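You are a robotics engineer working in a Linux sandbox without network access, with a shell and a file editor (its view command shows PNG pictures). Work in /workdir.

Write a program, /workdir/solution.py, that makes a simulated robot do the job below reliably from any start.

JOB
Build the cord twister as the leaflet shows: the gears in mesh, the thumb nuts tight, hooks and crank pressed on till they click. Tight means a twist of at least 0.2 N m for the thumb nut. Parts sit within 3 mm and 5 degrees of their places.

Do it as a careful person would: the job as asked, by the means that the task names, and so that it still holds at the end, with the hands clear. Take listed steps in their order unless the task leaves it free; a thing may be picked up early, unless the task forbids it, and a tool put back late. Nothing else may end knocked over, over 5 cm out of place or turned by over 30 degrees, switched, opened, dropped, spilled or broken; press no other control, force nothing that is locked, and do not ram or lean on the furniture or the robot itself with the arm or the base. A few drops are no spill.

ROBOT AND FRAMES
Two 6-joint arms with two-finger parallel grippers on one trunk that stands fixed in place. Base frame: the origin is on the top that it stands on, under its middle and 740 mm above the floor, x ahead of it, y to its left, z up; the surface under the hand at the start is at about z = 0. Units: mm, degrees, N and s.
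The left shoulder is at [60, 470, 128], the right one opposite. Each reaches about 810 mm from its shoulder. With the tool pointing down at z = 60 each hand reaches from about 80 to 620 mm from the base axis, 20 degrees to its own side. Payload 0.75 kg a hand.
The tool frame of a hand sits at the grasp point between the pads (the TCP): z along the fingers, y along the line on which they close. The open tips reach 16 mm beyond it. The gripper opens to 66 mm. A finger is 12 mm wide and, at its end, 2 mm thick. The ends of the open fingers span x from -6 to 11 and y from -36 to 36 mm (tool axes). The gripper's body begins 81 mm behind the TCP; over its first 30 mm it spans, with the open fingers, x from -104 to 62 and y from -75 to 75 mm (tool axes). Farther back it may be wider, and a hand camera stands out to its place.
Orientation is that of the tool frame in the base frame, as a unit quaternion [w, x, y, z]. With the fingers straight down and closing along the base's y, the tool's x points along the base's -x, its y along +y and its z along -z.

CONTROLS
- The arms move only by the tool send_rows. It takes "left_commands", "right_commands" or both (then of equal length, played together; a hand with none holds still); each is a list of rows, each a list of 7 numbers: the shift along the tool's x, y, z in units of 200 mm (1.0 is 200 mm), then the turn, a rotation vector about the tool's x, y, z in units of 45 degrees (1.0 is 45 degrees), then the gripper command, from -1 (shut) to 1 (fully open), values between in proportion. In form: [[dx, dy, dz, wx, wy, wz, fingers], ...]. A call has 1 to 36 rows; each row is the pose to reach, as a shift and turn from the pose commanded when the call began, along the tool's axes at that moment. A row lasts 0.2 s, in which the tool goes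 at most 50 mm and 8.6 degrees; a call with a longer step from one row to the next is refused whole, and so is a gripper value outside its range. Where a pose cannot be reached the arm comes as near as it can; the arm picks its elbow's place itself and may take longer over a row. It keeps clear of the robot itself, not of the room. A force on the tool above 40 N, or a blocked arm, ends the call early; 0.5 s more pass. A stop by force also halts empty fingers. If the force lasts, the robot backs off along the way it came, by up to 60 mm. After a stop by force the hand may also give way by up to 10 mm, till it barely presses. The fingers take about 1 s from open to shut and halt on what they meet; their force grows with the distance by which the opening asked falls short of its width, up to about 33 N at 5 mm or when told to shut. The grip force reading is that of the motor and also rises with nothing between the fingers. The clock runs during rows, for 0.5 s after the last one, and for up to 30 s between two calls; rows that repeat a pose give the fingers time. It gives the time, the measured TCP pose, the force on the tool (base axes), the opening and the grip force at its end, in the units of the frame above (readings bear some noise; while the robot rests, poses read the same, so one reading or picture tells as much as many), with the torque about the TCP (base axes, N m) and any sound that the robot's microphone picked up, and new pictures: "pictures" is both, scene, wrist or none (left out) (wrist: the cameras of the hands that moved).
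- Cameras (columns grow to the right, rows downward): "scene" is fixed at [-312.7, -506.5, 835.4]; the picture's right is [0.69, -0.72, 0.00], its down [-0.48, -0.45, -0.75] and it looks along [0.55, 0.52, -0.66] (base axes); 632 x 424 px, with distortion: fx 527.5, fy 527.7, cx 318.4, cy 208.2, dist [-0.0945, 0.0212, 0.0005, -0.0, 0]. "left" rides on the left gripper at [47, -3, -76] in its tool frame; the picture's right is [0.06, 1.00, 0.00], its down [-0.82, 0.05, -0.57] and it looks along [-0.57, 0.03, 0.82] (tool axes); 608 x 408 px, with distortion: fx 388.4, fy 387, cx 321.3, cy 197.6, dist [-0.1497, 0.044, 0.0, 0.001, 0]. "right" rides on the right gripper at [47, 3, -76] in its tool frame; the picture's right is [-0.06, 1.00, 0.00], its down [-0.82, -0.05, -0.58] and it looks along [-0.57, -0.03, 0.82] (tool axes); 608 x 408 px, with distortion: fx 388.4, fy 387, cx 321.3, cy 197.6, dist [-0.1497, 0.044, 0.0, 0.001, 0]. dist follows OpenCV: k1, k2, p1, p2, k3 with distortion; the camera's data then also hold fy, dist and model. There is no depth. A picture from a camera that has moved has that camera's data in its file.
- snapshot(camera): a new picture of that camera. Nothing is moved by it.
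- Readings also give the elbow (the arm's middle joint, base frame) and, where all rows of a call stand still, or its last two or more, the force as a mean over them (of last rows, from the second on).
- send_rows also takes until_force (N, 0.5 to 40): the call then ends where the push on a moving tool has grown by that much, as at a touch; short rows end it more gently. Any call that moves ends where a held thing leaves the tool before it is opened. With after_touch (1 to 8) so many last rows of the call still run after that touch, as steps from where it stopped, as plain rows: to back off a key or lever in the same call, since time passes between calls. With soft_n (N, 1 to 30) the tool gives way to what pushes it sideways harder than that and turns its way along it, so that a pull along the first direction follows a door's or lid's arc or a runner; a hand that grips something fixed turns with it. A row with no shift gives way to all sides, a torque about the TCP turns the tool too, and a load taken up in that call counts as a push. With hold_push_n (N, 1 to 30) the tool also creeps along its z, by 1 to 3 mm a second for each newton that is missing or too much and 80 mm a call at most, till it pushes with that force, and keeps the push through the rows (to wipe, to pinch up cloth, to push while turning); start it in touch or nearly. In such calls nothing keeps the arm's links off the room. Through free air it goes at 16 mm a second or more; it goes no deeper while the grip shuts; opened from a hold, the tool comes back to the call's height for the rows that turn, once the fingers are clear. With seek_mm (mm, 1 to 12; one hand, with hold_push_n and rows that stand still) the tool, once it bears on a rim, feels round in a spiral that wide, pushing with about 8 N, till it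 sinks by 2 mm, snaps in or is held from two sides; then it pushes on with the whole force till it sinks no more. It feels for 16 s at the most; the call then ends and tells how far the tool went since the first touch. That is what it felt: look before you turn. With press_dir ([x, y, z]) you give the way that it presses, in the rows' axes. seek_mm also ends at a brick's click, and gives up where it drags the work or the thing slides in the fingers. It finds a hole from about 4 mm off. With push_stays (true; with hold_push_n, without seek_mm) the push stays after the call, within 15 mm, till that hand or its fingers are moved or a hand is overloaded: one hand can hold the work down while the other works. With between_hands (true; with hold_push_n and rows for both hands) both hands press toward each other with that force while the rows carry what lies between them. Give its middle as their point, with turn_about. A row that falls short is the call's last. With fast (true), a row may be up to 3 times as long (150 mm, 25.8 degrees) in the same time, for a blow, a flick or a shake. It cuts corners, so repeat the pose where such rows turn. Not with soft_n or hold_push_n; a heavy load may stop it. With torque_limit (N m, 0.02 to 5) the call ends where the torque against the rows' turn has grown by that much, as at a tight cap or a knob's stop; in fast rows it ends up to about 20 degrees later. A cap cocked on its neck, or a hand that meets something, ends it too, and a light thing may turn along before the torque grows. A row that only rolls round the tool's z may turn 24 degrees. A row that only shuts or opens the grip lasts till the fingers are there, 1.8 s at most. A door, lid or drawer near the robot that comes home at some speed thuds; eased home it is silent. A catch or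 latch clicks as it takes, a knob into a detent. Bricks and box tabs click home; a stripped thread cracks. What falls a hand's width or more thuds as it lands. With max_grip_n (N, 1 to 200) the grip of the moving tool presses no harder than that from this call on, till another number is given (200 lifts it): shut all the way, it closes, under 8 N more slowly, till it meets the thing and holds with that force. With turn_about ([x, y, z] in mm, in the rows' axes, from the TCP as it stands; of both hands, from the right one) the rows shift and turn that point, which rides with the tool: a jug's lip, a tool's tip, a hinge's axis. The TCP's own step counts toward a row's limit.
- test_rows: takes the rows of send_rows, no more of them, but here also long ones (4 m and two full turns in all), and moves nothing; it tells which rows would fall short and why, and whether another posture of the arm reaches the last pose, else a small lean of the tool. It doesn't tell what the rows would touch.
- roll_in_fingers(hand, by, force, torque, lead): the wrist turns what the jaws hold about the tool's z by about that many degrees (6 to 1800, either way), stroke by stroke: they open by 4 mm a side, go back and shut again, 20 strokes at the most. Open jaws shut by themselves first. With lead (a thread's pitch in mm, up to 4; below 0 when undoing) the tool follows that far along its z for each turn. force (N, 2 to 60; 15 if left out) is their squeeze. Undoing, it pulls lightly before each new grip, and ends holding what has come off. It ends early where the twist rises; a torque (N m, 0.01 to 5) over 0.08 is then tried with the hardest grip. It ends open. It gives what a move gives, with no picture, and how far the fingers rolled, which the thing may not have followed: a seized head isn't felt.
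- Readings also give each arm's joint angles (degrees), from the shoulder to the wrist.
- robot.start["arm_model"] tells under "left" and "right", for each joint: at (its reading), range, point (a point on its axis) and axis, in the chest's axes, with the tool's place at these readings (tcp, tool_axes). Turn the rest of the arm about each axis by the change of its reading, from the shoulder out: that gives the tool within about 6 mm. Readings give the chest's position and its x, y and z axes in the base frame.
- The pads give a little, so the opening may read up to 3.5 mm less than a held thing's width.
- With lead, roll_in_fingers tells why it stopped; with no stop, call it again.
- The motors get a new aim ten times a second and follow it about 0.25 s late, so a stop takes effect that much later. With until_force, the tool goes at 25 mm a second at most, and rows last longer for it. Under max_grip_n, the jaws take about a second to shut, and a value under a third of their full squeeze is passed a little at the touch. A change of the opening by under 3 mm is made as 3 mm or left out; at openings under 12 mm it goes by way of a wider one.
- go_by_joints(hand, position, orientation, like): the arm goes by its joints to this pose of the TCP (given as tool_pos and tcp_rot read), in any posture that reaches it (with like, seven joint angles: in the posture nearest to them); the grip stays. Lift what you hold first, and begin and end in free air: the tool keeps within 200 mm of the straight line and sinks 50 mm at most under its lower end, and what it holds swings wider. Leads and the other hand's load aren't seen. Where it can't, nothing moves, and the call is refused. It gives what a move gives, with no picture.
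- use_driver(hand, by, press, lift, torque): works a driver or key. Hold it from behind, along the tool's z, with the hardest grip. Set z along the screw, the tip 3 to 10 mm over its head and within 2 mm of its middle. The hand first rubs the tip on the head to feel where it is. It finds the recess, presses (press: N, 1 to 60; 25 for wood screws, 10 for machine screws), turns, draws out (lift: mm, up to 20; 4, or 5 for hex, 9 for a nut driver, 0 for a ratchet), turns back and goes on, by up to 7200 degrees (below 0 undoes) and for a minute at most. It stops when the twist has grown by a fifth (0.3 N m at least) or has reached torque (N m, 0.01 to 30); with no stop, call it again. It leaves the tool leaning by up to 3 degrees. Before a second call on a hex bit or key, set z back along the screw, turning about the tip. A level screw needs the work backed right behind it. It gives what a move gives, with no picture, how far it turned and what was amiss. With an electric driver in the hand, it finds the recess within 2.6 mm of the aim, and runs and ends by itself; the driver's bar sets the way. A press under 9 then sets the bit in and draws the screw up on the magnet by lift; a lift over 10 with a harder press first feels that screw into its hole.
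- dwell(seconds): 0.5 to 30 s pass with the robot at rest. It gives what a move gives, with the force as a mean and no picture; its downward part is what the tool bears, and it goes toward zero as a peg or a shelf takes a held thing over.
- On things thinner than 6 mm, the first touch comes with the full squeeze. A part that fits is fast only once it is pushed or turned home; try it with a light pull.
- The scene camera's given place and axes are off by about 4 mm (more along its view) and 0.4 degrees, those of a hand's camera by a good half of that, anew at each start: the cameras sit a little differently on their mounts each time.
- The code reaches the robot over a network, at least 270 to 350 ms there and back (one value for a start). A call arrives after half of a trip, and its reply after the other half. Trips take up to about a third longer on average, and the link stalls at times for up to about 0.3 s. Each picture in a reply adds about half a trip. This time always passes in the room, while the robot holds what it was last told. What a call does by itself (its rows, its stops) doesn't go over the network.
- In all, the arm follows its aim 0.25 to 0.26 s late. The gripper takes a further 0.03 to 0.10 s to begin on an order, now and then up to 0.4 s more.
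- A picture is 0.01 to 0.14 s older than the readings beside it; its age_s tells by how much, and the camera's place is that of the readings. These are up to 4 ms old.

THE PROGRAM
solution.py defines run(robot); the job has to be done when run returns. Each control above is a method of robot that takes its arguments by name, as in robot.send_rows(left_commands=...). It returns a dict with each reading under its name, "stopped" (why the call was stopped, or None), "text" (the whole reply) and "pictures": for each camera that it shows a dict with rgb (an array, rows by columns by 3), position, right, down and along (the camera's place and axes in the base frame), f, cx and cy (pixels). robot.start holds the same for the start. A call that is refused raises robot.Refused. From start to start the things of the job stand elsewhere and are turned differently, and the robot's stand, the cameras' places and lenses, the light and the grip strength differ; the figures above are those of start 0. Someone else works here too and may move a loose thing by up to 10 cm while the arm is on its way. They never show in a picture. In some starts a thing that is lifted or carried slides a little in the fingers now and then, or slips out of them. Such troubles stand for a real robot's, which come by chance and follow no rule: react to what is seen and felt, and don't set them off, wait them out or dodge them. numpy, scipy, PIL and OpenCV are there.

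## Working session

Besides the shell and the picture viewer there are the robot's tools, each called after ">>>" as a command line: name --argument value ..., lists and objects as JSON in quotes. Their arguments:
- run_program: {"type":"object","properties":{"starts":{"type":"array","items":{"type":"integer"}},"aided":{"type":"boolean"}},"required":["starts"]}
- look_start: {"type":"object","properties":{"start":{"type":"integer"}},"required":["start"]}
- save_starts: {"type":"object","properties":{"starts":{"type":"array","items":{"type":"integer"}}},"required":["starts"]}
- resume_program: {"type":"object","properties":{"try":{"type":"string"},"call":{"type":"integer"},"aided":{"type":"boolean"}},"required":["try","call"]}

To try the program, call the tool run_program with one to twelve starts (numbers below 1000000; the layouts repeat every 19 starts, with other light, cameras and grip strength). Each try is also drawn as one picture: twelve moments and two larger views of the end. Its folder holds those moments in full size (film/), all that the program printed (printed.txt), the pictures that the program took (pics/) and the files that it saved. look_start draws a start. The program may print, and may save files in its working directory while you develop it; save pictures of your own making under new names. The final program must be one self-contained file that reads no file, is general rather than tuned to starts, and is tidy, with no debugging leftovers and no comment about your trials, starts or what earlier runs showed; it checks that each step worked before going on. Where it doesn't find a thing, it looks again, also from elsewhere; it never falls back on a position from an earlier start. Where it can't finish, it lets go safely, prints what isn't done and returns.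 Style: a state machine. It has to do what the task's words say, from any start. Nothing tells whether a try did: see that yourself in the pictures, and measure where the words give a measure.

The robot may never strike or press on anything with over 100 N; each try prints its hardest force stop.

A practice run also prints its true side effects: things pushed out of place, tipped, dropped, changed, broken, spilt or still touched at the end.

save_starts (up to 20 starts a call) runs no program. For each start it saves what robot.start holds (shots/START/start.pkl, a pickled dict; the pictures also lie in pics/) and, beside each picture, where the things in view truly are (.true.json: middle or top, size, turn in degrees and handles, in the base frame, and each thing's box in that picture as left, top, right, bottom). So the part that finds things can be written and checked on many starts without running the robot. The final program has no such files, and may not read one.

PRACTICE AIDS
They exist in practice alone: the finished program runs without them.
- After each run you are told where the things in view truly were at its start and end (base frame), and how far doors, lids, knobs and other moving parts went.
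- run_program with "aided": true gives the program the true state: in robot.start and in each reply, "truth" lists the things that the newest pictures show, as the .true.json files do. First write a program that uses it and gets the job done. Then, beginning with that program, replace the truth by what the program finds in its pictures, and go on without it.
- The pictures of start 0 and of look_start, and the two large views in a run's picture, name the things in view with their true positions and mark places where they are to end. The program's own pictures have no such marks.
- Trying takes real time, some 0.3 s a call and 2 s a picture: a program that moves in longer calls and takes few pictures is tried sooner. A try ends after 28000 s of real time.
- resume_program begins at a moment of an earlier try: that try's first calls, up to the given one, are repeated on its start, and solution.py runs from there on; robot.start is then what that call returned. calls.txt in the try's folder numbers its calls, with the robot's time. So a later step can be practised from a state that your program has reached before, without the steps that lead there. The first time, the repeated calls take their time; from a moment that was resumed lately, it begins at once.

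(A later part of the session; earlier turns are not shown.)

```bash
cd /workdir; ls; wc -l src/*.py; cat src/g_job.py
```

```text
__pycache__
build.py
core.py
dev
devlib.py
dv.py
pics
runs
shots
solution.py
src
start0
tmp
vis0.py
  127 src/a_geometry.py
  320 src/b_vision.py
  102 src/c_shapes.py
  217 src/d_arm.py
  268 src/e_things.py
  151 src/f_plan.py
  714 src/g_job.py
 1899 total

# ---------------------------------------------------------------------------
# The job, as a state machine
# ---------------------------------------------------------------------------

# A step of the leaflet: the part, its place on the base, and the heights at which its bore meets the pin, at which
# it comes to rest by its weight, and at which it is home. The nuts are gone over twice.
Step = collections.namedtuple("Step", "kind place entry rest seat")
STEPS = ([Step("middle gear", MIDDLE_PIN, PIN_TOP, WASHER_TOP, WASHER_TOP),
          Step("crank gear", CRANK_PIN, PIN_TOP, WASHER_TOP, WASHER_TOP)]
         + [Step("small gear", pin, PIN_TOP, WASHER_TOP, WASHER_TOP) for pin in SMALL_PINS]
         + [Step("sleeve", post, POST_TOP, PLATE_TOP, PLATE_TOP) for post in POSTS]
         + [Step("cover", MIDDLE_PIN, POST_TOP, COVER_FOOT, COVER_FOOT)]
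         + [Step("nut", post, POST_TOP, THREAD_TOP, COVER_TOP) for post in POSTS] * 2
         + [Step("hook", pin, SHAFT_TOP, CATCH_TOP, CATCH_FOOT) for pin in SMALL_PINS]
         + [Step("crank", CRANK_PIN, SHAFT_TOP, CATCH_TOP, CATCH_FOOT)])
COVER_STEP = [step.kind for step in STEPS].index("cover")
TEETH = {"middle gear": 24, "crank gear": 24, "small gear": 12}
# Where the fingertips press a part home: the height on it, their opening and the greatest force.
PRESSES = {"cover": (25.0, SHUT, 10), "hook": (18.3, 7.0, 31), "crank": (22.2, SHUT, 31)}
UNDER_GLASS = {"green": "dim", "yellow": "wire", "red": "wire", "black": "wire"}
NUT_OPENING, THREAD_PITCH, TIGHT, VERY_TIGHT = 38.0, 1.0, 0.27, 0.35
PATIENCE = 14

# Where the hands look from (x, y, yaw), and how they view the base (distance, yaw, angle from the vertical).
LOOKOUTS = {"left": [(300, 560, 0), (300, 380, 0), (300, 200, 0), (300, 40, 0), (330, 60, -170), (330, 200, -170),
                     (330, 380, -170), (340, 540, 165), (230, 300, 90), (400, 380, 90), (400, 500, -90),
                     (400, 230, -90), (200, 350, -90)],
            "right": [(300, -230, 0), (300, -60, 0), (330, -60, 170), (330, -230, 170), (170, -280, 90), (420, -280, 90)]}
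BASE_VIEWS = {"left": [(400, -50, 45), (260, -40, 30), (240, -50, 60), (260, 40, 30), (250, 90, 20), (260, -10, 10),
                       (260, -120, 10), (240, -170, 25), (300, -90, 40)],
              "right": [(300, 70, 40), (400, 60, 45), (450, 90, 50), (380, 30, 40), (280, 70, 55), (380, 110, 50)]}
# Where a part may be put down to be taken anew, and about where each hand does so.
SPOTS = [np.array([x, y, 0.0]) for x in range(110, 440, 25) for y in range(-155, 480, 25)]
STAGES = {"left": (240, 330, 0), "right": (220, -20, 0)}


def viewpoint(target, distance, yaw, slant):
    """The tool pose from which the hand's camera looks at a target."""
    rotation = hand_turn(yaw, slant - 35)
    return frame(np.asarray(target, float) - rotation @ (distance * np.array([-0.57, 0, 0.82]) + (47, 0, -76)), rotation)


def tips_at(point, yaw, aside):
    """The pose of the hand pointing straight down with its fingertips, aside mm along its x, at a point."""
    return frame(point - hand_turn(yaw) @ (aside, 0, TIP_Z), hand_turn(yaw))


def levelled(pose):
    return flat(pose[:3, 3] * (1, 1, 0), heading(pose[:, 0]))


class Job:
    """Each state is a method that returns the next one. A Trouble leads to recover, and too many of them to finish."""

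    def __init__(self, robot):
        self.robot = robot
        self.left, self.right = Arm(robot, "left"), Arm(robot, "right")
        self.arm = self.left
        self.base = self.leaflet = None
        self.things, self.ghosts, self.built = [], [], {}
        self.done = self.surveys = self.troubles = 0
        self.base_lost = self.base_sure = self.fast = self.direct = False
        self.part = self.choice = self.opening = self.sighting = self.in_hand = None
        self.seat = self.target = self.nut = self.stroke = None

    def work(self):
        state = self.survey
        while state:
            state = self.attempt(state)
        left_over = [step.kind for step in dict.fromkeys(STEPS[self.done:])]
        print("Not done: " + ", ".join(left_over) if left_over else "The cord twister is built.")

    def attempt(self, state):
        try:
            return state()
        except Exception as trouble:
            print(f"Step {self.done + 1}, {state.__name__}: {trouble}")
            self.troubles += 1
            if self.troubles > PATIENCE + 3:
                return None
            return self.recover if self.troubles <= PATIENCE and self.done < len(STEPS) else self.finish

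    # What is known of the table

    @property
    def step(self):
        return STEPS[self.done]

    @property
    def holding(self):
        return self.in_hand is not None and self.arm.gap > HOLDS[self.part.kind].width - 6

    def mounted(self, but=None):
        """The solids of the parts that are built in, in the base's frame."""
        return [solid for thing in self.built.values() if thing is not but for solid in thing.solids]

    def fixed(self, but=None):
        solids = list(ROBOT)
        if self.base is not None:
            solids += [solid.moved(self.base) for solid in BASE + self.mounted(but)]
        leaflets = [flat((485, y, 0)) for y in (-100, 150, 400)] if self.leaflet is None else [self.leaflet]
        return solids + [solid.moved(leaflet) for leaflet in leaflets for solid in LEAFLET]

    def room(self, but=None):
        return Room(self.fixed(but) + [solid for thing in self.things if thing is not self.part for solid in thing.solids])

    def load(self):
        """Points of the held part, in the tool frame."""
        if self.in_hand is None:
            return []
        corners = corners_of(SHAPES[self.part.kind])
        if self.part.kind == "cover":
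            corners = np.linspace(*np.linspace(corners[[0, 4]], corners[[2, 6]], 12, axis=1), 16).reshape(-1, 3)
        return [apply(self.in_hand, corners)]

    def doubt(self, thing):
        """How often such a thing was not to be had at this place."""
        return sum(ghost.kind == thing.kind and norm(ghost.middle - thing.middle) < 20 for ghost in self.ghosts)

    # Ways to take a part and to set it in

    def seats(self):
        """The poses that the part of this step may have on the base, in the base's frame."""
        step = self.step
        yaws = np.arange(0, 360, 15.0)
        if step.kind == "cover":
            yaws = [0.0]
        elif step.kind in TEETH and self.done:
            contact, pitch = heading(np.subtract(step.place, MIDDLE_PIN)), 360 / TEETH[step.kind]
            lead = (heading(self.built[STEPS[0]].pose[:, 0]) - contact) / 15
            yaws = contact + 180 + pitch * (0.5 - lead + np.arange(TEETH[step.kind]))
        return [flat((*step.place, step.seat), yaw) for yaw in yaws]

    def placing(self, in_hand, room):
        """The cost, the seat and the opening of the best way to build the part in from this hold, or None."""
        ways = []
        for seat in self.seats() if tilt_of(in_hand) > 132 else ():
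            tool = self.base @ seat @ inv(in_hand)
            fit = fitness(self.left, tool, room, HOLDS[self.step.kind].width, 60)
            if fit:
                askew = abs(heading(-seat[:, 0])) / 150 if self.step.kind == "crank" else 0
                ways.append((fit[0] + abs(self.left.solve(tool)[5]) / 400 + askew, seat, fit[1]))
        return min(ways, key=lambda way: way[0], default=None)

    def grips(self, arm, thing, room):
        """The ways in which an arm can take a thing, as (cost, choice, opening), the best first."""
        ways = []
        for cost, *choice in grip_choices(thing):
            tool = grip_on(thing, *choice)
            fit = fitness(arm, tool, room, HOLDS[thing.kind].width)
            if fit:
                ways.append((cost + fit[0] + abs(arm.solve(tool)[5]) / 400, choice, fit[1]))
        return sorted(ways, key=lambda way: way[0])

    def final_grip(self, thing, room):
        """The best grip of the left hand on a thing from which it can be built in, or None."""
        best = None
        for cost, choice, opening in self.grips(self.left, thing, room):
            if best and best[0] < cost + 1:
                break
            in_hand = inv(grip_on(thing, *choice)) @ thing.pose
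            way = tilt_of(in_hand) > 134 and self.placing(in_hand, room)
            if way and (best is None or cost + way[0] < best[0]):
                best = cost + way[0], choice, opening
        return best

    def staging(self, arm, in_hand, room):
        """The cost, the pose and the opening of a good way to put the part down for the left hand, or None."""
        kind, rest, ways = self.part.kind, resting(self.part), []
        for spot in sorted(SPOTS, key=lambda spot: norm(spot - STAGES[arm.side])):
            poses = [flat(spot, yaw) @ rest for yaw in range(0, 360, 30)]
            fits = [(fitness(arm, pose @ inv(in_hand), room, HOLDS[kind].width), Thing(kind, pose)) for pose in poses
                    if room.free(Thing(kind, pose))]
            fits = sorted((entry for entry in fits if entry[0]), key=lambda entry: entry[0][0])
            for (cost, opening), moved in fits[:1 if self.part.upright and kind != "cover" else None]:
                final = self.final_grip(moved, room)
                if final:
                    ways.append((cost + final[0], moved.pose, opening))
                elif arm is self.right and self.grips(self.left, moved, room):
                    ways.append((cost + 20, moved.pose, opening))
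            if len(ways) >= (4 if self.part.upright else 12):
                break
        return min(ways, key=lambda way: way[0], default=None)

    # Moves

    def use(self, arm):
        """Make this the working arm, with the other one out of its way."""
        for other in (self.left, self.right):
            if other is not arm and norm((other.pose - PARKED[other.side])[:3, 3]) > 30:
                other.follow(route(other, PARKED[other.side], self.room()))
        self.arm = arm or self.arm

    def travel(self, goal, picture=False):
        pace = 35.0 if self.in_hand is None else 22.0
        self.arm.follow(route(self.arm, goal, self.room(), self.load(), pace), picture)

    def view_from(self, poses, clearance=15):
        """Yield a picture from each of the poses that the working arm can get to."""
        arm, room = self.arm, self.room()
        for pose in poses:
            cost = strain(arm, pose, WIDE)
            if cost is not None and cost < 5 and room.clearance(pose, WIDE, True, self.load()) > clearance:
                arm.opening = WIDE if self.in_hand is None else SHUT
                try:
                    self.travel(pose, picture=True)
                except OutOfReach:
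                    continue
                yield arm.look()

    def view_round(self, place, distance, count):
        """Yield so many pictures of a place from different sides."""
        outwards = heading(place - SHOULDER[self.arm.side])
        sides = ((0, 25), (55, 25), (-55, 25), (0, 50), (110, 20), (-110, 20), (30, 45), (-30, 45), (160, 15))
        poses = [viewpoint(place, distance, outwards + aside, slant) for aside, slant in sides]
        return itertools.islice(self.view_from(poses), count)

    def descend(self, goal, heights=(10, 4, 0)):
        """Come down to a pose in short moves, each of which takes out what the last one left."""
        for height in heights:
            self.arm.go(backed(goal, height), pace=12)
        self.arm.settle(goal)

    def push(self, force, way):
        """Push down ever harder until the force is reached, the hand slips by more than a way, or (True) it clicks."""
        arm, start = self.arm, self.arm.pose
        arm.clicked = False
        for depth in range(7, 38, 3):
            arm.follow([arm.solve(shifted(start, -Z * depth))], pressing=True)
            self.note("push", depth, (arm.pose - start)[:3, 3], arm.push, arm.clicked)
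            if arm.clicked or arm.push > force or norm((arm.pose - start)[:3, 3] * (2, 2, 1)) > way:
                break
        arm.relax()
        return arm.clicked

    def let_go(self, opening):
        self.arm.grip(opening)
        self.in_hand = None
        self.rise()

    def rise(self):
        self.arm.go(raised(self.arm, backed(self.arm.pose, 45), 0), pace=15)

    # Measurements

    def relook(self, shots, reach):
        """Measure the part anew; tells whether it lies about as it was thought to."""
        part, about = self.part, frame(apply(self.part.pose, HOLDS[self.part.kind].point))
        others = [solid for thing in self.things if thing is not part and norm(thing.middle - part.middle) < 150
                  for solid in thing.solids]
        turns, tips = ((0,), (0,)) if part.upright else ((-12, -6, 0, 6, 12), (0,))
        if part.kind in TEETH:
            turns = np.arange(4) * 90 / TEETH[part.kind]
        elif part.kind == "hook" and not part.upright:
            turns, tips = range(0, 360, 10) if reach > 5 else turns, np.array([90, 104]) - tilt_of(part.pose)
        across = towards(heading(part.pose[:, 2]) + 90)
        poses = [about @ frame(rotation=turn(Z * angle) @ turn(across * tip)) @ inv(about) @ part.pose
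                 for angle in turns for tip in tips]
        thing = identify(part.kind, shots, poses, reach, others)
        thing.score = support_of(thing, shots[-1:], others)
        self.note("relook", shots, thing)
        if thing.score < LOOKS[part.kind].near:
            raise Trouble(f"the {part.kind} is not where it was")
        change = step_between(grip_on(part, *self.choice), grip_on(thing, *self.choice))
        tipped = abs(tilt_of(thing.pose) - tilt_of(part.pose)) > 7
        part.pose = thing.pose
        return norm(change[:3]) < reach + 3 and norm(change[3:]) < 20 and not (tipped and self.direct)

    def measure_hold(self):
        """Measure how the part sits in the fingers."""
        shot = self.arm.look()
        if not self.holding:
            raise Trouble(f"the {self.part.kind} has slipped out")
        fit = fit_held(shot, self.part.kind, self.in_hand)
        self.note("hold", shot, fit, self.in_hand)
        if fit.support > (0.5 if self.part.kind == "hook" else 0.4):
            self.in_hand = inv(shot.tool) @ fit.pose

    def base_marks(self, but=None):
        """The solids by which the base is measured, in its frame, and the parts that may hide them."""
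        if self.done > COVER_STEP:
            return [solid for solid in BASE + self.mounted(but) if solid.paint and solid.corners[:, 2].max() > 40], []
        if self.done == COVER_STEP:
            return [Solid(solid.corners, UNDER_GLASS.get(solid.paint, solid.paint),
< truncated lines 309-428 >
...e, self.opening, arm, self.direct = min(ways, key=lambda way: way[0])
        self.use(arm)
        return self.locate

    def locate(self):
        """Look at the part from close by."""
        tool, pitch = grip_on(self.part, *self.choice), self.choice[1]
        yaw = heading(np.cross(tool[:3, 1], Z))
        poses = [shifted(tool, Z * 55)] if -40 < pitch <= 0 and self.part.upright else []
        poses += [viewpoint(apply(tool, pad_of(self.part.kind)), distance, yaw + aside, 35 + share * pitch)
                  for aside in (0, 45, -45, 90, -90, 180) for share in (0.4, 0) for distance in (165, 210)]
        self.sighting = next(self.view_from(poses, 5), None)
        if self.sighting is None:
            self.arm.failures.append(tool)
            raise Trouble(f"the {self.part.kind} cannot be looked at")
        if self.relook([self.sighting], 10):
            return self.grasp
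        self.troubles += 0.5
        return self.plan if self.troubles < PATIENCE else self.finish

    def grasp(self):
        arm, part = self.arm, self.part
        arm.opening = self.opening
        self.travel(backed(grip_on(part, *self.choice), 36))
        arm.go(backed(grip_on(part, *self.choice), 12), picture=True)
        if not self.relook([self.sighting, arm.look()], 3):
            raise Trouble(f"the {part.kind} has moved")
        self.descend(grip_on(part, *self.choice), (5, 0))
        tool = arm.pose
        arm.grip(SHUT)
        self.note("gripped", arm.gap, step_between(grip_on(part, *self.choice), tool))
        if not -4.5 < arm.gap - HOLDS[part.kind].width < 2:
            arm.failures.append(tool)
            raise Trouble(f"the {part.kind} is not in the fingers")
        self.in_hand = inv(tool) @ part.pose
        self.in_hand[1, 3] -= apply(self.in_hand, HOLDS[part.kind].point)[1]
        arm.go(backed(tool, 40), pace=12, picture=True)
        self.measure_hold()
        return self.carry if self.direct else self.put_down

    def put_down(self):
        """Set the part on a free spot, from where the left hand takes it anew."""
        arm, way = self.arm, self.staging(self.arm, self.in_hand, self.room())
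        if not way:
            raise Trouble(f"there is no room to put the {self.part.kind} down")
        _, goal, self.opening = way
        self.travel(shifted(goal @ inv(self.in_hand), Z * 30), picture=True)
        self.measure_hold()
        tool = goal @ inv(self.in_hand)
        arm.go(shifted(tool, Z * 4), pace=10)
        arm.go(shifted(tool, -Z * 1.5), pace=4, pressing=True)
        arm.relax()
        self.part.pose = shifted(goal, (arm.pose - tool)[:3, 3] * (1, 1, 0))
        self.note("put", self.part.middle, step_between(tool, arm.pose))
        self.let_go(self.opening)
        self.troubles += 0.5
        return self.plan if self.troubles < PATIENCE else self.finish

    # States: building a part in

    def carry(self):
        """Bring the part over its seat, and measure both from there."""
        step, way = self.step, self.placing(self.in_hand, self.room())
        if not way:
            return self.put_down
        _, self.seat, self.opening = way
        self.travel(shifted(self.base @ self.seat @ inv(self.in_hand), Z * (step.entry + 22 - step.seat)), picture=True)
        self.measure_hold()
        self.target = self.measure_base(self.arm.look()) @ self.seat
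        if norm(step_between(self.arm.pose @ self.in_hand, self.target)[3:]) > 3:
            self.arm.go(self.over(step.entry + 16), pace=12, picture=True)
            self.measure_hold()
            self.target = self.measure_base(self.arm.look()) @ self.seat
        return self.insert

    def over(self, height):
        """The tool pose that has the held part over its seat at this height."""
        return shifted(self.target, Z * (height - self.step.seat)) @ inv(self.in_hand)

    def height(self):
        return self.step.seat + (self.arm.pose @ self.in_hand - self.target)[2, 3]

    def work_in(self, height):
        """If the held part has stuck above a height, feel round and twist it under a light push until it sinks."""
        arm, stuck = self.arm, self.height()
        if stuck < height:
            return
        start, twist = self.over(stuck - 4) @ self.in_hand, 180 / TEETH.get(self.step.kind, 120)
        for angles in np.arange(0, 1440, 30).reshape(-1, 6):
            poses = [nudged(start, np.r_[(0.5 + angle / 700) * towards(angle), 0, 0, twist * np.sin(np.radians(angle))])
                     for angle in angles]
            arm.follow([arm.solve(pose @ inv(self.in_hand)) for pose in poses], pressing=True)
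            self.note("wiggle", self.height(), arm.push)
            if self.height() < max(stuck - 2.5, height - 1):
                self.target = shifted(arm.pose @ self.in_hand, Z * (self.step.seat - self.height()))
                return
        raise Trouble(f"the {self.step.kind} does not go on")

    def insert(self):
        arm, step = self.arm, self.step
        self.descend(self.over(step.entry + 1.5))
        self.note("over", step_between(self.over(step.entry + 1.5) @ self.in_hand, arm.pose @ self.in_hand))
        first, last = step.entry - 7, step.rest - 2.5
        for height in np.linspace(first, last, 2 + int((first - last) / 12)):
            arm.go(self.over(height), pace=6, pressing=True)
            self.note("down", height, self.height(), step_between(self.target, arm.pose @ self.in_hand)[:2], arm.push)
            self.work_in(max(height, step.rest) + 4.5)
        self.fast = step.rest == step.seat
        if step.kind != "hook":
            arm.relax()
        elif self.push(24, 3):
            self.fast = True
        else:
            self.measure_hold()
            if self.height() > step.rest + 3:
                raise Trouble("the hook does not go on")
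        self.things.remove(self.part)
        self.built[step] = Thing(step.kind, self.seat if self.fast else shifted(self.seat, Z * (step.rest - step.seat)))
        self.let_go(self.opening)
        return self.check

    def check(self):
        """See whether the part of this step is in its place."""
        step, thing = self.step, self.built[self.step]
        self.use(self.left)
        fits = []
        for shot in self.view_round(self.base[:3, 3] + Z * 10, 230, 3):
            base = self.measure_base(shot, thing, (3, 3, 0.7, 0.15, 0.15, 2))
            self.base = levelled(base)
            fits.append(self.measure_built(shot, base, thing))
            found = inv(base) @ fits[-1].pose
            if fits[-1].support > 0.4 and norm(found[:2, 3] - step.place) < 3 and found[2, 3] < thing.pose[2, 3] + 3.5:
                if step.kind != "cover":
                    thing.pose = flat(thing.pose[:3, 3], heading(found[:, 0]))
                if step.kind in TEETH and self.done:
                    middle = self.built[STEPS[0]]
                    teeth = inv(base) @ self.measure_built(shot, base, middle).pose
                    middle.pose = flat(middle.pose[:3, 3], heading(teeth[:, 0]))
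                return self.go_on
        if not fits:
            raise Trouble("the base cannot be looked at")
        best = max(fits, key=lambda fit: fit.support)
        return self.mend(best.pose if best.support > 0.5 else None)

    def go_on(self):
        """Make the part fast, or if it is, turn to the next step."""
        if not self.fast:
            return self.reach_nut if self.step.kind == "nut" else self.press
        self.done += 1
        self.troubles, self.left.failures, self.right.failures = 0, [], []
        self.fast = self.base_sure = False
        return self.choose

    def mend(self, pose):
        """The next state for a part that is not in its place: it stands proud at a pose, or it is gone."""
        step, self.fast = self.step, False
        self.troubles += 1
        if self.troubles > PATIENCE:
            return self.finish
        if pose is not None and step.kind == "nut":
            self.built[step].pose[2, 3] = COVER_TOP + THREAD_PITCH / 4
        if pose is not None and step.kind in ("nut", *PRESSES):
            return self.go_on
        planned = self.base @ self.built.pop(step).pose
        self.part = Thing(step.kind, planned if pose is None else pose)
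        self.things.append(self.part)
        return self.seek if pose is None else self.plan

    def press(self):
        """Press the part home with the fingertips."""
        arm, step, thing = self.arm, self.step, self.built[self.step]
        height, opening, force = PRESSES[step.kind]
        room, ways = self.room(thing), []
        for yaw in range(0, 360, 180 if step.kind == "hook" else 15):
            hold = tips_at(Z * height, yaw, PAD_X)
            cost = strain(arm, self.base @ thing.pose @ hold, opening)
            if cost is not None and room.clearance(self.base @ thing.pose @ hold, WIDE / 2) > 0:
                ways.append((cost + abs(arm.solve(self.base @ thing.pose @ hold)[5]) / 400, hold))
        if not ways:
            raise Trouble(f"the {step.kind} cannot be pressed")
        hold = min(ways, key=lambda way: way[0])[1]
        arm.opening = WIDE
        self.travel(shifted(self.base @ thing.pose @ hold, Z * 45), picture=True)
        tool = self.measure_base(arm.look(), thing) @ thing.pose @ hold
        arm.grip(opening)
        self.descend(shifted(tool, Z * 2.5), (26, 8, 0))
        self.fast = self.push(force, 9) or step.kind == "cover"
        self.rise()
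        if not self.fast:
            raise Trouble(f"the {step.kind} has not clicked")
        thing.pose[2, 3] = step.seat
        return self.check

    # States: screwing a nut down

    def reach_nut(self):
        """Come over the nut, and find how far there is room to turn."""
        self.use(self.left)
        arm, room, pose = self.arm, self.room(), self.built[self.step].pose
        self.nut = apply(self.base, pose[:3, 3])
        joints = arm.solve(tips_at(self.nut + Z * 5, 0, 0))
        if joints is None:
            raise Trouble("the nut is out of reach")
        poses = {roll: true_pose(arm.side, np.r_[joints[:5], roll], arm.errors) for roll in range(-165, 166, 15)}
        runs = itertools.groupby(poses, lambda roll: room.clearance(poses[roll], NUT_OPENING) > 1)
        rolls = max((list(run) for free, run in runs if free), key=len, default=[])
        if len(rolls) < 6:
            raise Trouble("there is no room to turn the nut")
        self.stroke = rolls[0], rolls[-1]
        arm.opening = NUT_OPENING
        self.travel(shifted(poses[rolls[2]], Z * 22))
        return self.screw if pose[2, 3] > COVER_TOP else self.tighten

    def take_nut(self):
        """Wind the open hand back, centre it on the nut and shut it. Returns the twist of the wrist's own friction."""
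        arm = self.arm
        arm.grip(NUT_OPENING)
        arm.roll(self.stroke[0] - arm.joints[5], picture=True)
        drag, shot = np.clip(abs(arm.twist), 0.05, 0.14), arm.look()
        pose = scan([shot], SHAPES["nut"], [frame(self.nut)], 10)[0]
        fit = Fit([shot], SHAPES["nut"], pose, (2, 2, 2, 0.3, 0.3, 0.01), (8, 5, 3, 2))
        self.note("nut", shot, fit)
        if fit.support < 0.45:
            raise Trouble("the nut is not on its post")
        self.base = shifted(self.base, (fit.pose[:3, 3] - self.nut) * (1, 1, 0))
        self.nut = fit.pose[:3, 3]
        goal = tips_at(self.nut + Z * 5, heading(-arm.pose[:, 0]), 0)
        miss = step_between(arm.pose, goal)
        if norm(miss[2:5]) > 1.2 or norm(miss[:2]) > 2.5:
            arm.go(shifted(goal, Z * 4), pace=6)
            arm.go(goal, pace=6)
        arm.settle(goal)
        arm.grip(SHUT)
        self.note("shut", step_between(goal, arm.pose), arm.gap, drag)
        if arm.gap < HOLDS["nut"].width - 5:
            raise Trouble("the nut is not in the fingers")
        return drag

    def screw(self):
        """One stroke: fast as far as the nut is sure to run free, then slowly until it meets the cover."""
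        arm, pose = self.arm, self.built[self.step].pose
        self.take_nut()
        if pose[2, 3] == THREAD_TOP:
            arm.go(shifted(arm.pose, -Z * 2.5), pace=6, pressing=True)
        while arm.joints[5] < self.stroke[1] - 15 and not arm.reply["stopped"]:
            start, free = arm.joints[5], 360 * ((pose[2, 3] - COVER_TOP) / THREAD_PITCH - 0.3)
            if free > 20:
                arm.roll(min(free, self.stroke[1] - start), torque_limit=0.2)
            else:
                arm.roll(min(135, self.stroke[1] - start), 4.5, torque_limit=0.15)
            pose[2, 3] = max(pose[2, 3] - THREAD_PITCH * (arm.joints[5] - start) / 360, COVER_TOP + THREAD_PITCH / 4)
            self.note("stroke", arm.joints[5] - start, pose[2, 3], arm.twist, arm.push, arm.reply["stopped"])
        if arm.reply["stopped"]:
            pose[2, 3] = COVER_TOP
            self.let_go(NUT_OPENING + 10)
            return self.reach_nut
        self.troubles += (self.stroke[1] - self.stroke[0]) / 330 * (free < 20)
        return self.screw if self.troubles < PATIENCE else self.finish

    def tighten(self):
        """Turn on by small steps until the nut is well tight or the fingers have slipped round one of its corners."""
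        arm, drag, twists = self.arm, self.take_nut(), [0.0]
        while len(twists) < 16 and twists[-1] < VERY_TIGHT:
            arm.roll(4, 2.1)
            twists.append(arm.twist - drag)
        self.note("twists", np.array(twists))
        self.let_go(NUT_OPENING + 10)
        self.fast = max(twists) > TIGHT
        if not self.fast:
            self.built[self.step].pose[2, 3] = COVER_TOP + THREAD_PITCH / 4
            raise Trouble("the nut is not tight yet")
        return self.check

    # States: troubles and the end

    def recover(self):
        """Get the hand clear, and take the step up again from where things are now."""
        arm = self.arm
        if not self.holding:
            if self.in_hand is not None:
                self.part.pose, self.in_hand = arm.pose @ self.in_hand, None
            if arm.opening == SHUT:
                arm.grip(min(WIDE, arm.gap + 14))
        if arm.pose[2, 3] < 100:
            self.rise()
        if self.base_lost:
            return self.seek_base
        if self.step in self.built:
            return self.check
        if self.holding:
            return self.carry if self.direct and self.troubles % 4 < 3 else self.put_down
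        return self.survey if self.part is None else self.seek

    def finish(self):
        """Set down what is still held, and take both hands out of the way."""
        arm = self.arm
        if self.holding and self.troubles < PATIENCE + 2:
            self.put_down()
        elif self.holding:
            arm.go(shifted(arm.pose, -Z * self.room().clearance(arm.pose, arm.gap, False, self.load())), pace=6)
        if arm.opening == SHUT:
            self.let_go(min(WIDE, arm.gap + 14))
        self.use(None)

    def note(self, *words):
        pass


def run(robot):
    Job(robot).work()
```

```bash
cd /workdir; sed -n 305,432p src/g_job.py
```

```text
        self.base_lost = True
        raise Trouble("the base is not where it was")

    def measure_built(self, shot, base, thing):
        """The fit of a part that is built in."""
        others = [solid.moved(base) for solid in self.mounted(thing)]
        turns = np.arange(4) * 90 / TEETH[thing.kind] if thing.kind in TEETH else (0,)
        if thing.kind in ("hook", "crank"):
            turns = range(-24, 25, 6)
        rises = range(0, 10, 3) if thing is self.built[self.step] else (0,)
        poses = [base @ thing.pose @ flat(Z * rise, angle) for angle in turns for rise in rises]
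        pose = scan([shot], SHAPES[thing.kind], poses, 0.8, others)[0]
        fit = Fit([shot], SHAPES[thing.kind], pose, (0.4, 0.4, 3, 1, 1, 4), (4, 3, 2), others)
        self.note("built", shot, fit, thing, base)
        return fit

    # States: finding things

    def survey(self):
        """Look over the whole table, from other places each time. The bare base also serves to calibrate the arms."""
        shift, swing = (35 * towards(140 * self.surveys), 20 * (-1) ** self.surveys) if self.surveys else (0, 0)
        self.surveys += 1
        self.part, shots = None, []
        for arm in (self.left, self.right):
            self.use(arm)
            shots += self.view_from(frame(np.add((x, y, 190), shift), hand_turn(yaw + swing)) for x, y, yaw in LOOKOUTS[arm.side])
            if self.base is None:
                fits = [fit for fit in map(find_base, shots) if fit]
                if not fits:
                    raise Trouble("the base is not to be seen")
                self.base = levelled(max(fits, key=lambda fit: fit.count).pose)
            shots += self.view_from(viewpoint(self.base[:3, 3] + Z * 10, distance, yaw + swing, slant)
                                    for distance, yaw, slant in BASE_VIEWS[arm.side])
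        if not self.built:
            sightings = [(shot, inv(shot.tool) @ fit.pose, fit.evidence) for shot, fit in zip(shots, map(find_base, shots))
                         if fit and norm((fit.pose - self.base)[:3, 3]) < 60]
            self.base = calibrate([self.left, self.right], sightings, self.base)
            for shot in shots:
                shot.refresh()
        if self.leaflet is None:
            self.leaflet = find_leaflet(shots, [solid.moved(self.base) for solid in BASE])
        wanted = collections.Counter([step.kind for step in set(STEPS) - set(self.built)] + ["peg board", "roll"])
        self.things = find_things(shots, wanted, self.fixed(), doubt=self.doubt)
        return self.choose

    def seek(self):
        """Look for a part round the place where it was last."""
        lost, place = self.part, self.part.middle * (1, 1, 0)
        self.things = [thing for thing in self.things if thing is not lost]
        self.ghosts.append(lost)
        self.use(self.left if norm(place - SHOULDER["left"]) < norm(place - SHOULDER["right"]) + 120 else self.right)
        found = find_things(list(self.view_round(place, 300, 3)), {lost.kind: 1}, self.fixed(), self.things, self.doubt,
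                            lambda other: norm(other - place) < 170)
        self.note("found", [(thing.middle, thing.score) for thing in found])
        if not found or self.doubt(found[0]) > 2:
            return self.survey
        self.part = found[0]
        self.things.append(self.part)
        return self.plan

    def seek_base(self):
        self.use(self.left)
        shots, (marks, others) = list(self.view_round(self.base[:3, 3], 330, 3)), self.base_marks()
        places = [self.base[:3, 3], *patches(shots, Look("green", 40, PLATE_TOP, 0.3), [
            np.zeros_like(shot.hidden, bool) for shot in shots])[:2]]
        poses = [flat(place, heading(self.base[:, 0]) + angle) for place in places for angle in range(-42, 43, 3)]
        fit = Fit(shots, marks, scan(shots[:2], marks, poses, 20)[0], (5, 5, 1, 0.2, 0.2, 3))
        self.note("base found", fit.support, step_between(self.base, fit.pose))
        self.base_lost, self.base_sure = False, fit.support > 0.35
        if self.base_sure:
            self.base = levelled(fit.pose)
        return self.recover

    # States: fetching a part

    def choose(self):
        if self.done == len(STEPS):
            return self.finish
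        self.part = None
        if self.step in self.built:
            return self.reach_nut
        parts = [thing for thing in self.things if thing.kind == self.step.kind]
        if not parts:
            raise Trouble(f"no {self.step.kind} is to be seen")
        self.part = min(parts, key=lambda thing: norm(thing.middle - HOME["left"]) + 500 * self.doubt(thing))
        return self.plan

    def plan(self):
        """Choose a grip: one to build the part in with, or else one to move it to where there is such a grip."""
        room = self.room()
        grip = self.final_grip(self.part, room)
        ways = [(*grip, self.left, True)] if grip else []
        for arm in (self.left, self.right) if not grip or grip[0] > 8 else ():
            for cost, choice, opening in self.grips(arm, self.part, room)[:3]:
                way = self.staging(arm, inv(grip_on(self.part, *choice)) @ self.part.pose, room)
                if way:
                    ways.append((cost + way[0] + 2, choice, opening, arm, False))
                    break
        if not ways:
            raise Trouble(f"the {self.part.kind} cannot be taken")
        _, self.choice, self.opening, arm, self.direct = min(ways, key=lambda way: way[0])
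        self.use(arm)
        return self.locate

    def locate(self):
        """Look at the part from close by."""
        tool, pitch = grip_on(self.part, *self.choice), self.choice[1]
        yaw = heading(np.cross(tool[:3, 1], Z))
        poses = [shifted(tool, Z * 55)] if -40 < pitch <= 0 and self.part.upright else []
        poses += [viewpoint(apply(tool, pad_of(self.part.kind)), distance, yaw + aside, 35 + share * pitch)
                  for aside in (0, 45, -45, 90, -90, 180) for share in (0.4, 0) for distance in (165, 210)]
        self.sighting = next(self.view_from(poses, 5), None)
        if self.sighting is None:
            self.arm.failures.append(tool)
            raise Trouble(f"the {self.part.kind} cannot be looked at")
        if self.relook([self.sighting], 10):
            return self.grasp
        self.troubles += 0.5
        return self.plan if self.troubles < PATIENCE else self.finish

    def grasp(self):
        arm, part = self.arm, self.part
        arm.opening = self.opening
        self.travel(backed(grip_on(part, *self.choice), 36))
        arm.go(backed(grip_on(part, *self.choice), 12), picture=True)
        if not self.relook([self.sighting, arm.look()], 3):
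            raise Trouble(f"the {part.kind} has moved")
        self.descend(grip_on(part, *self.choice), (5, 0))
```

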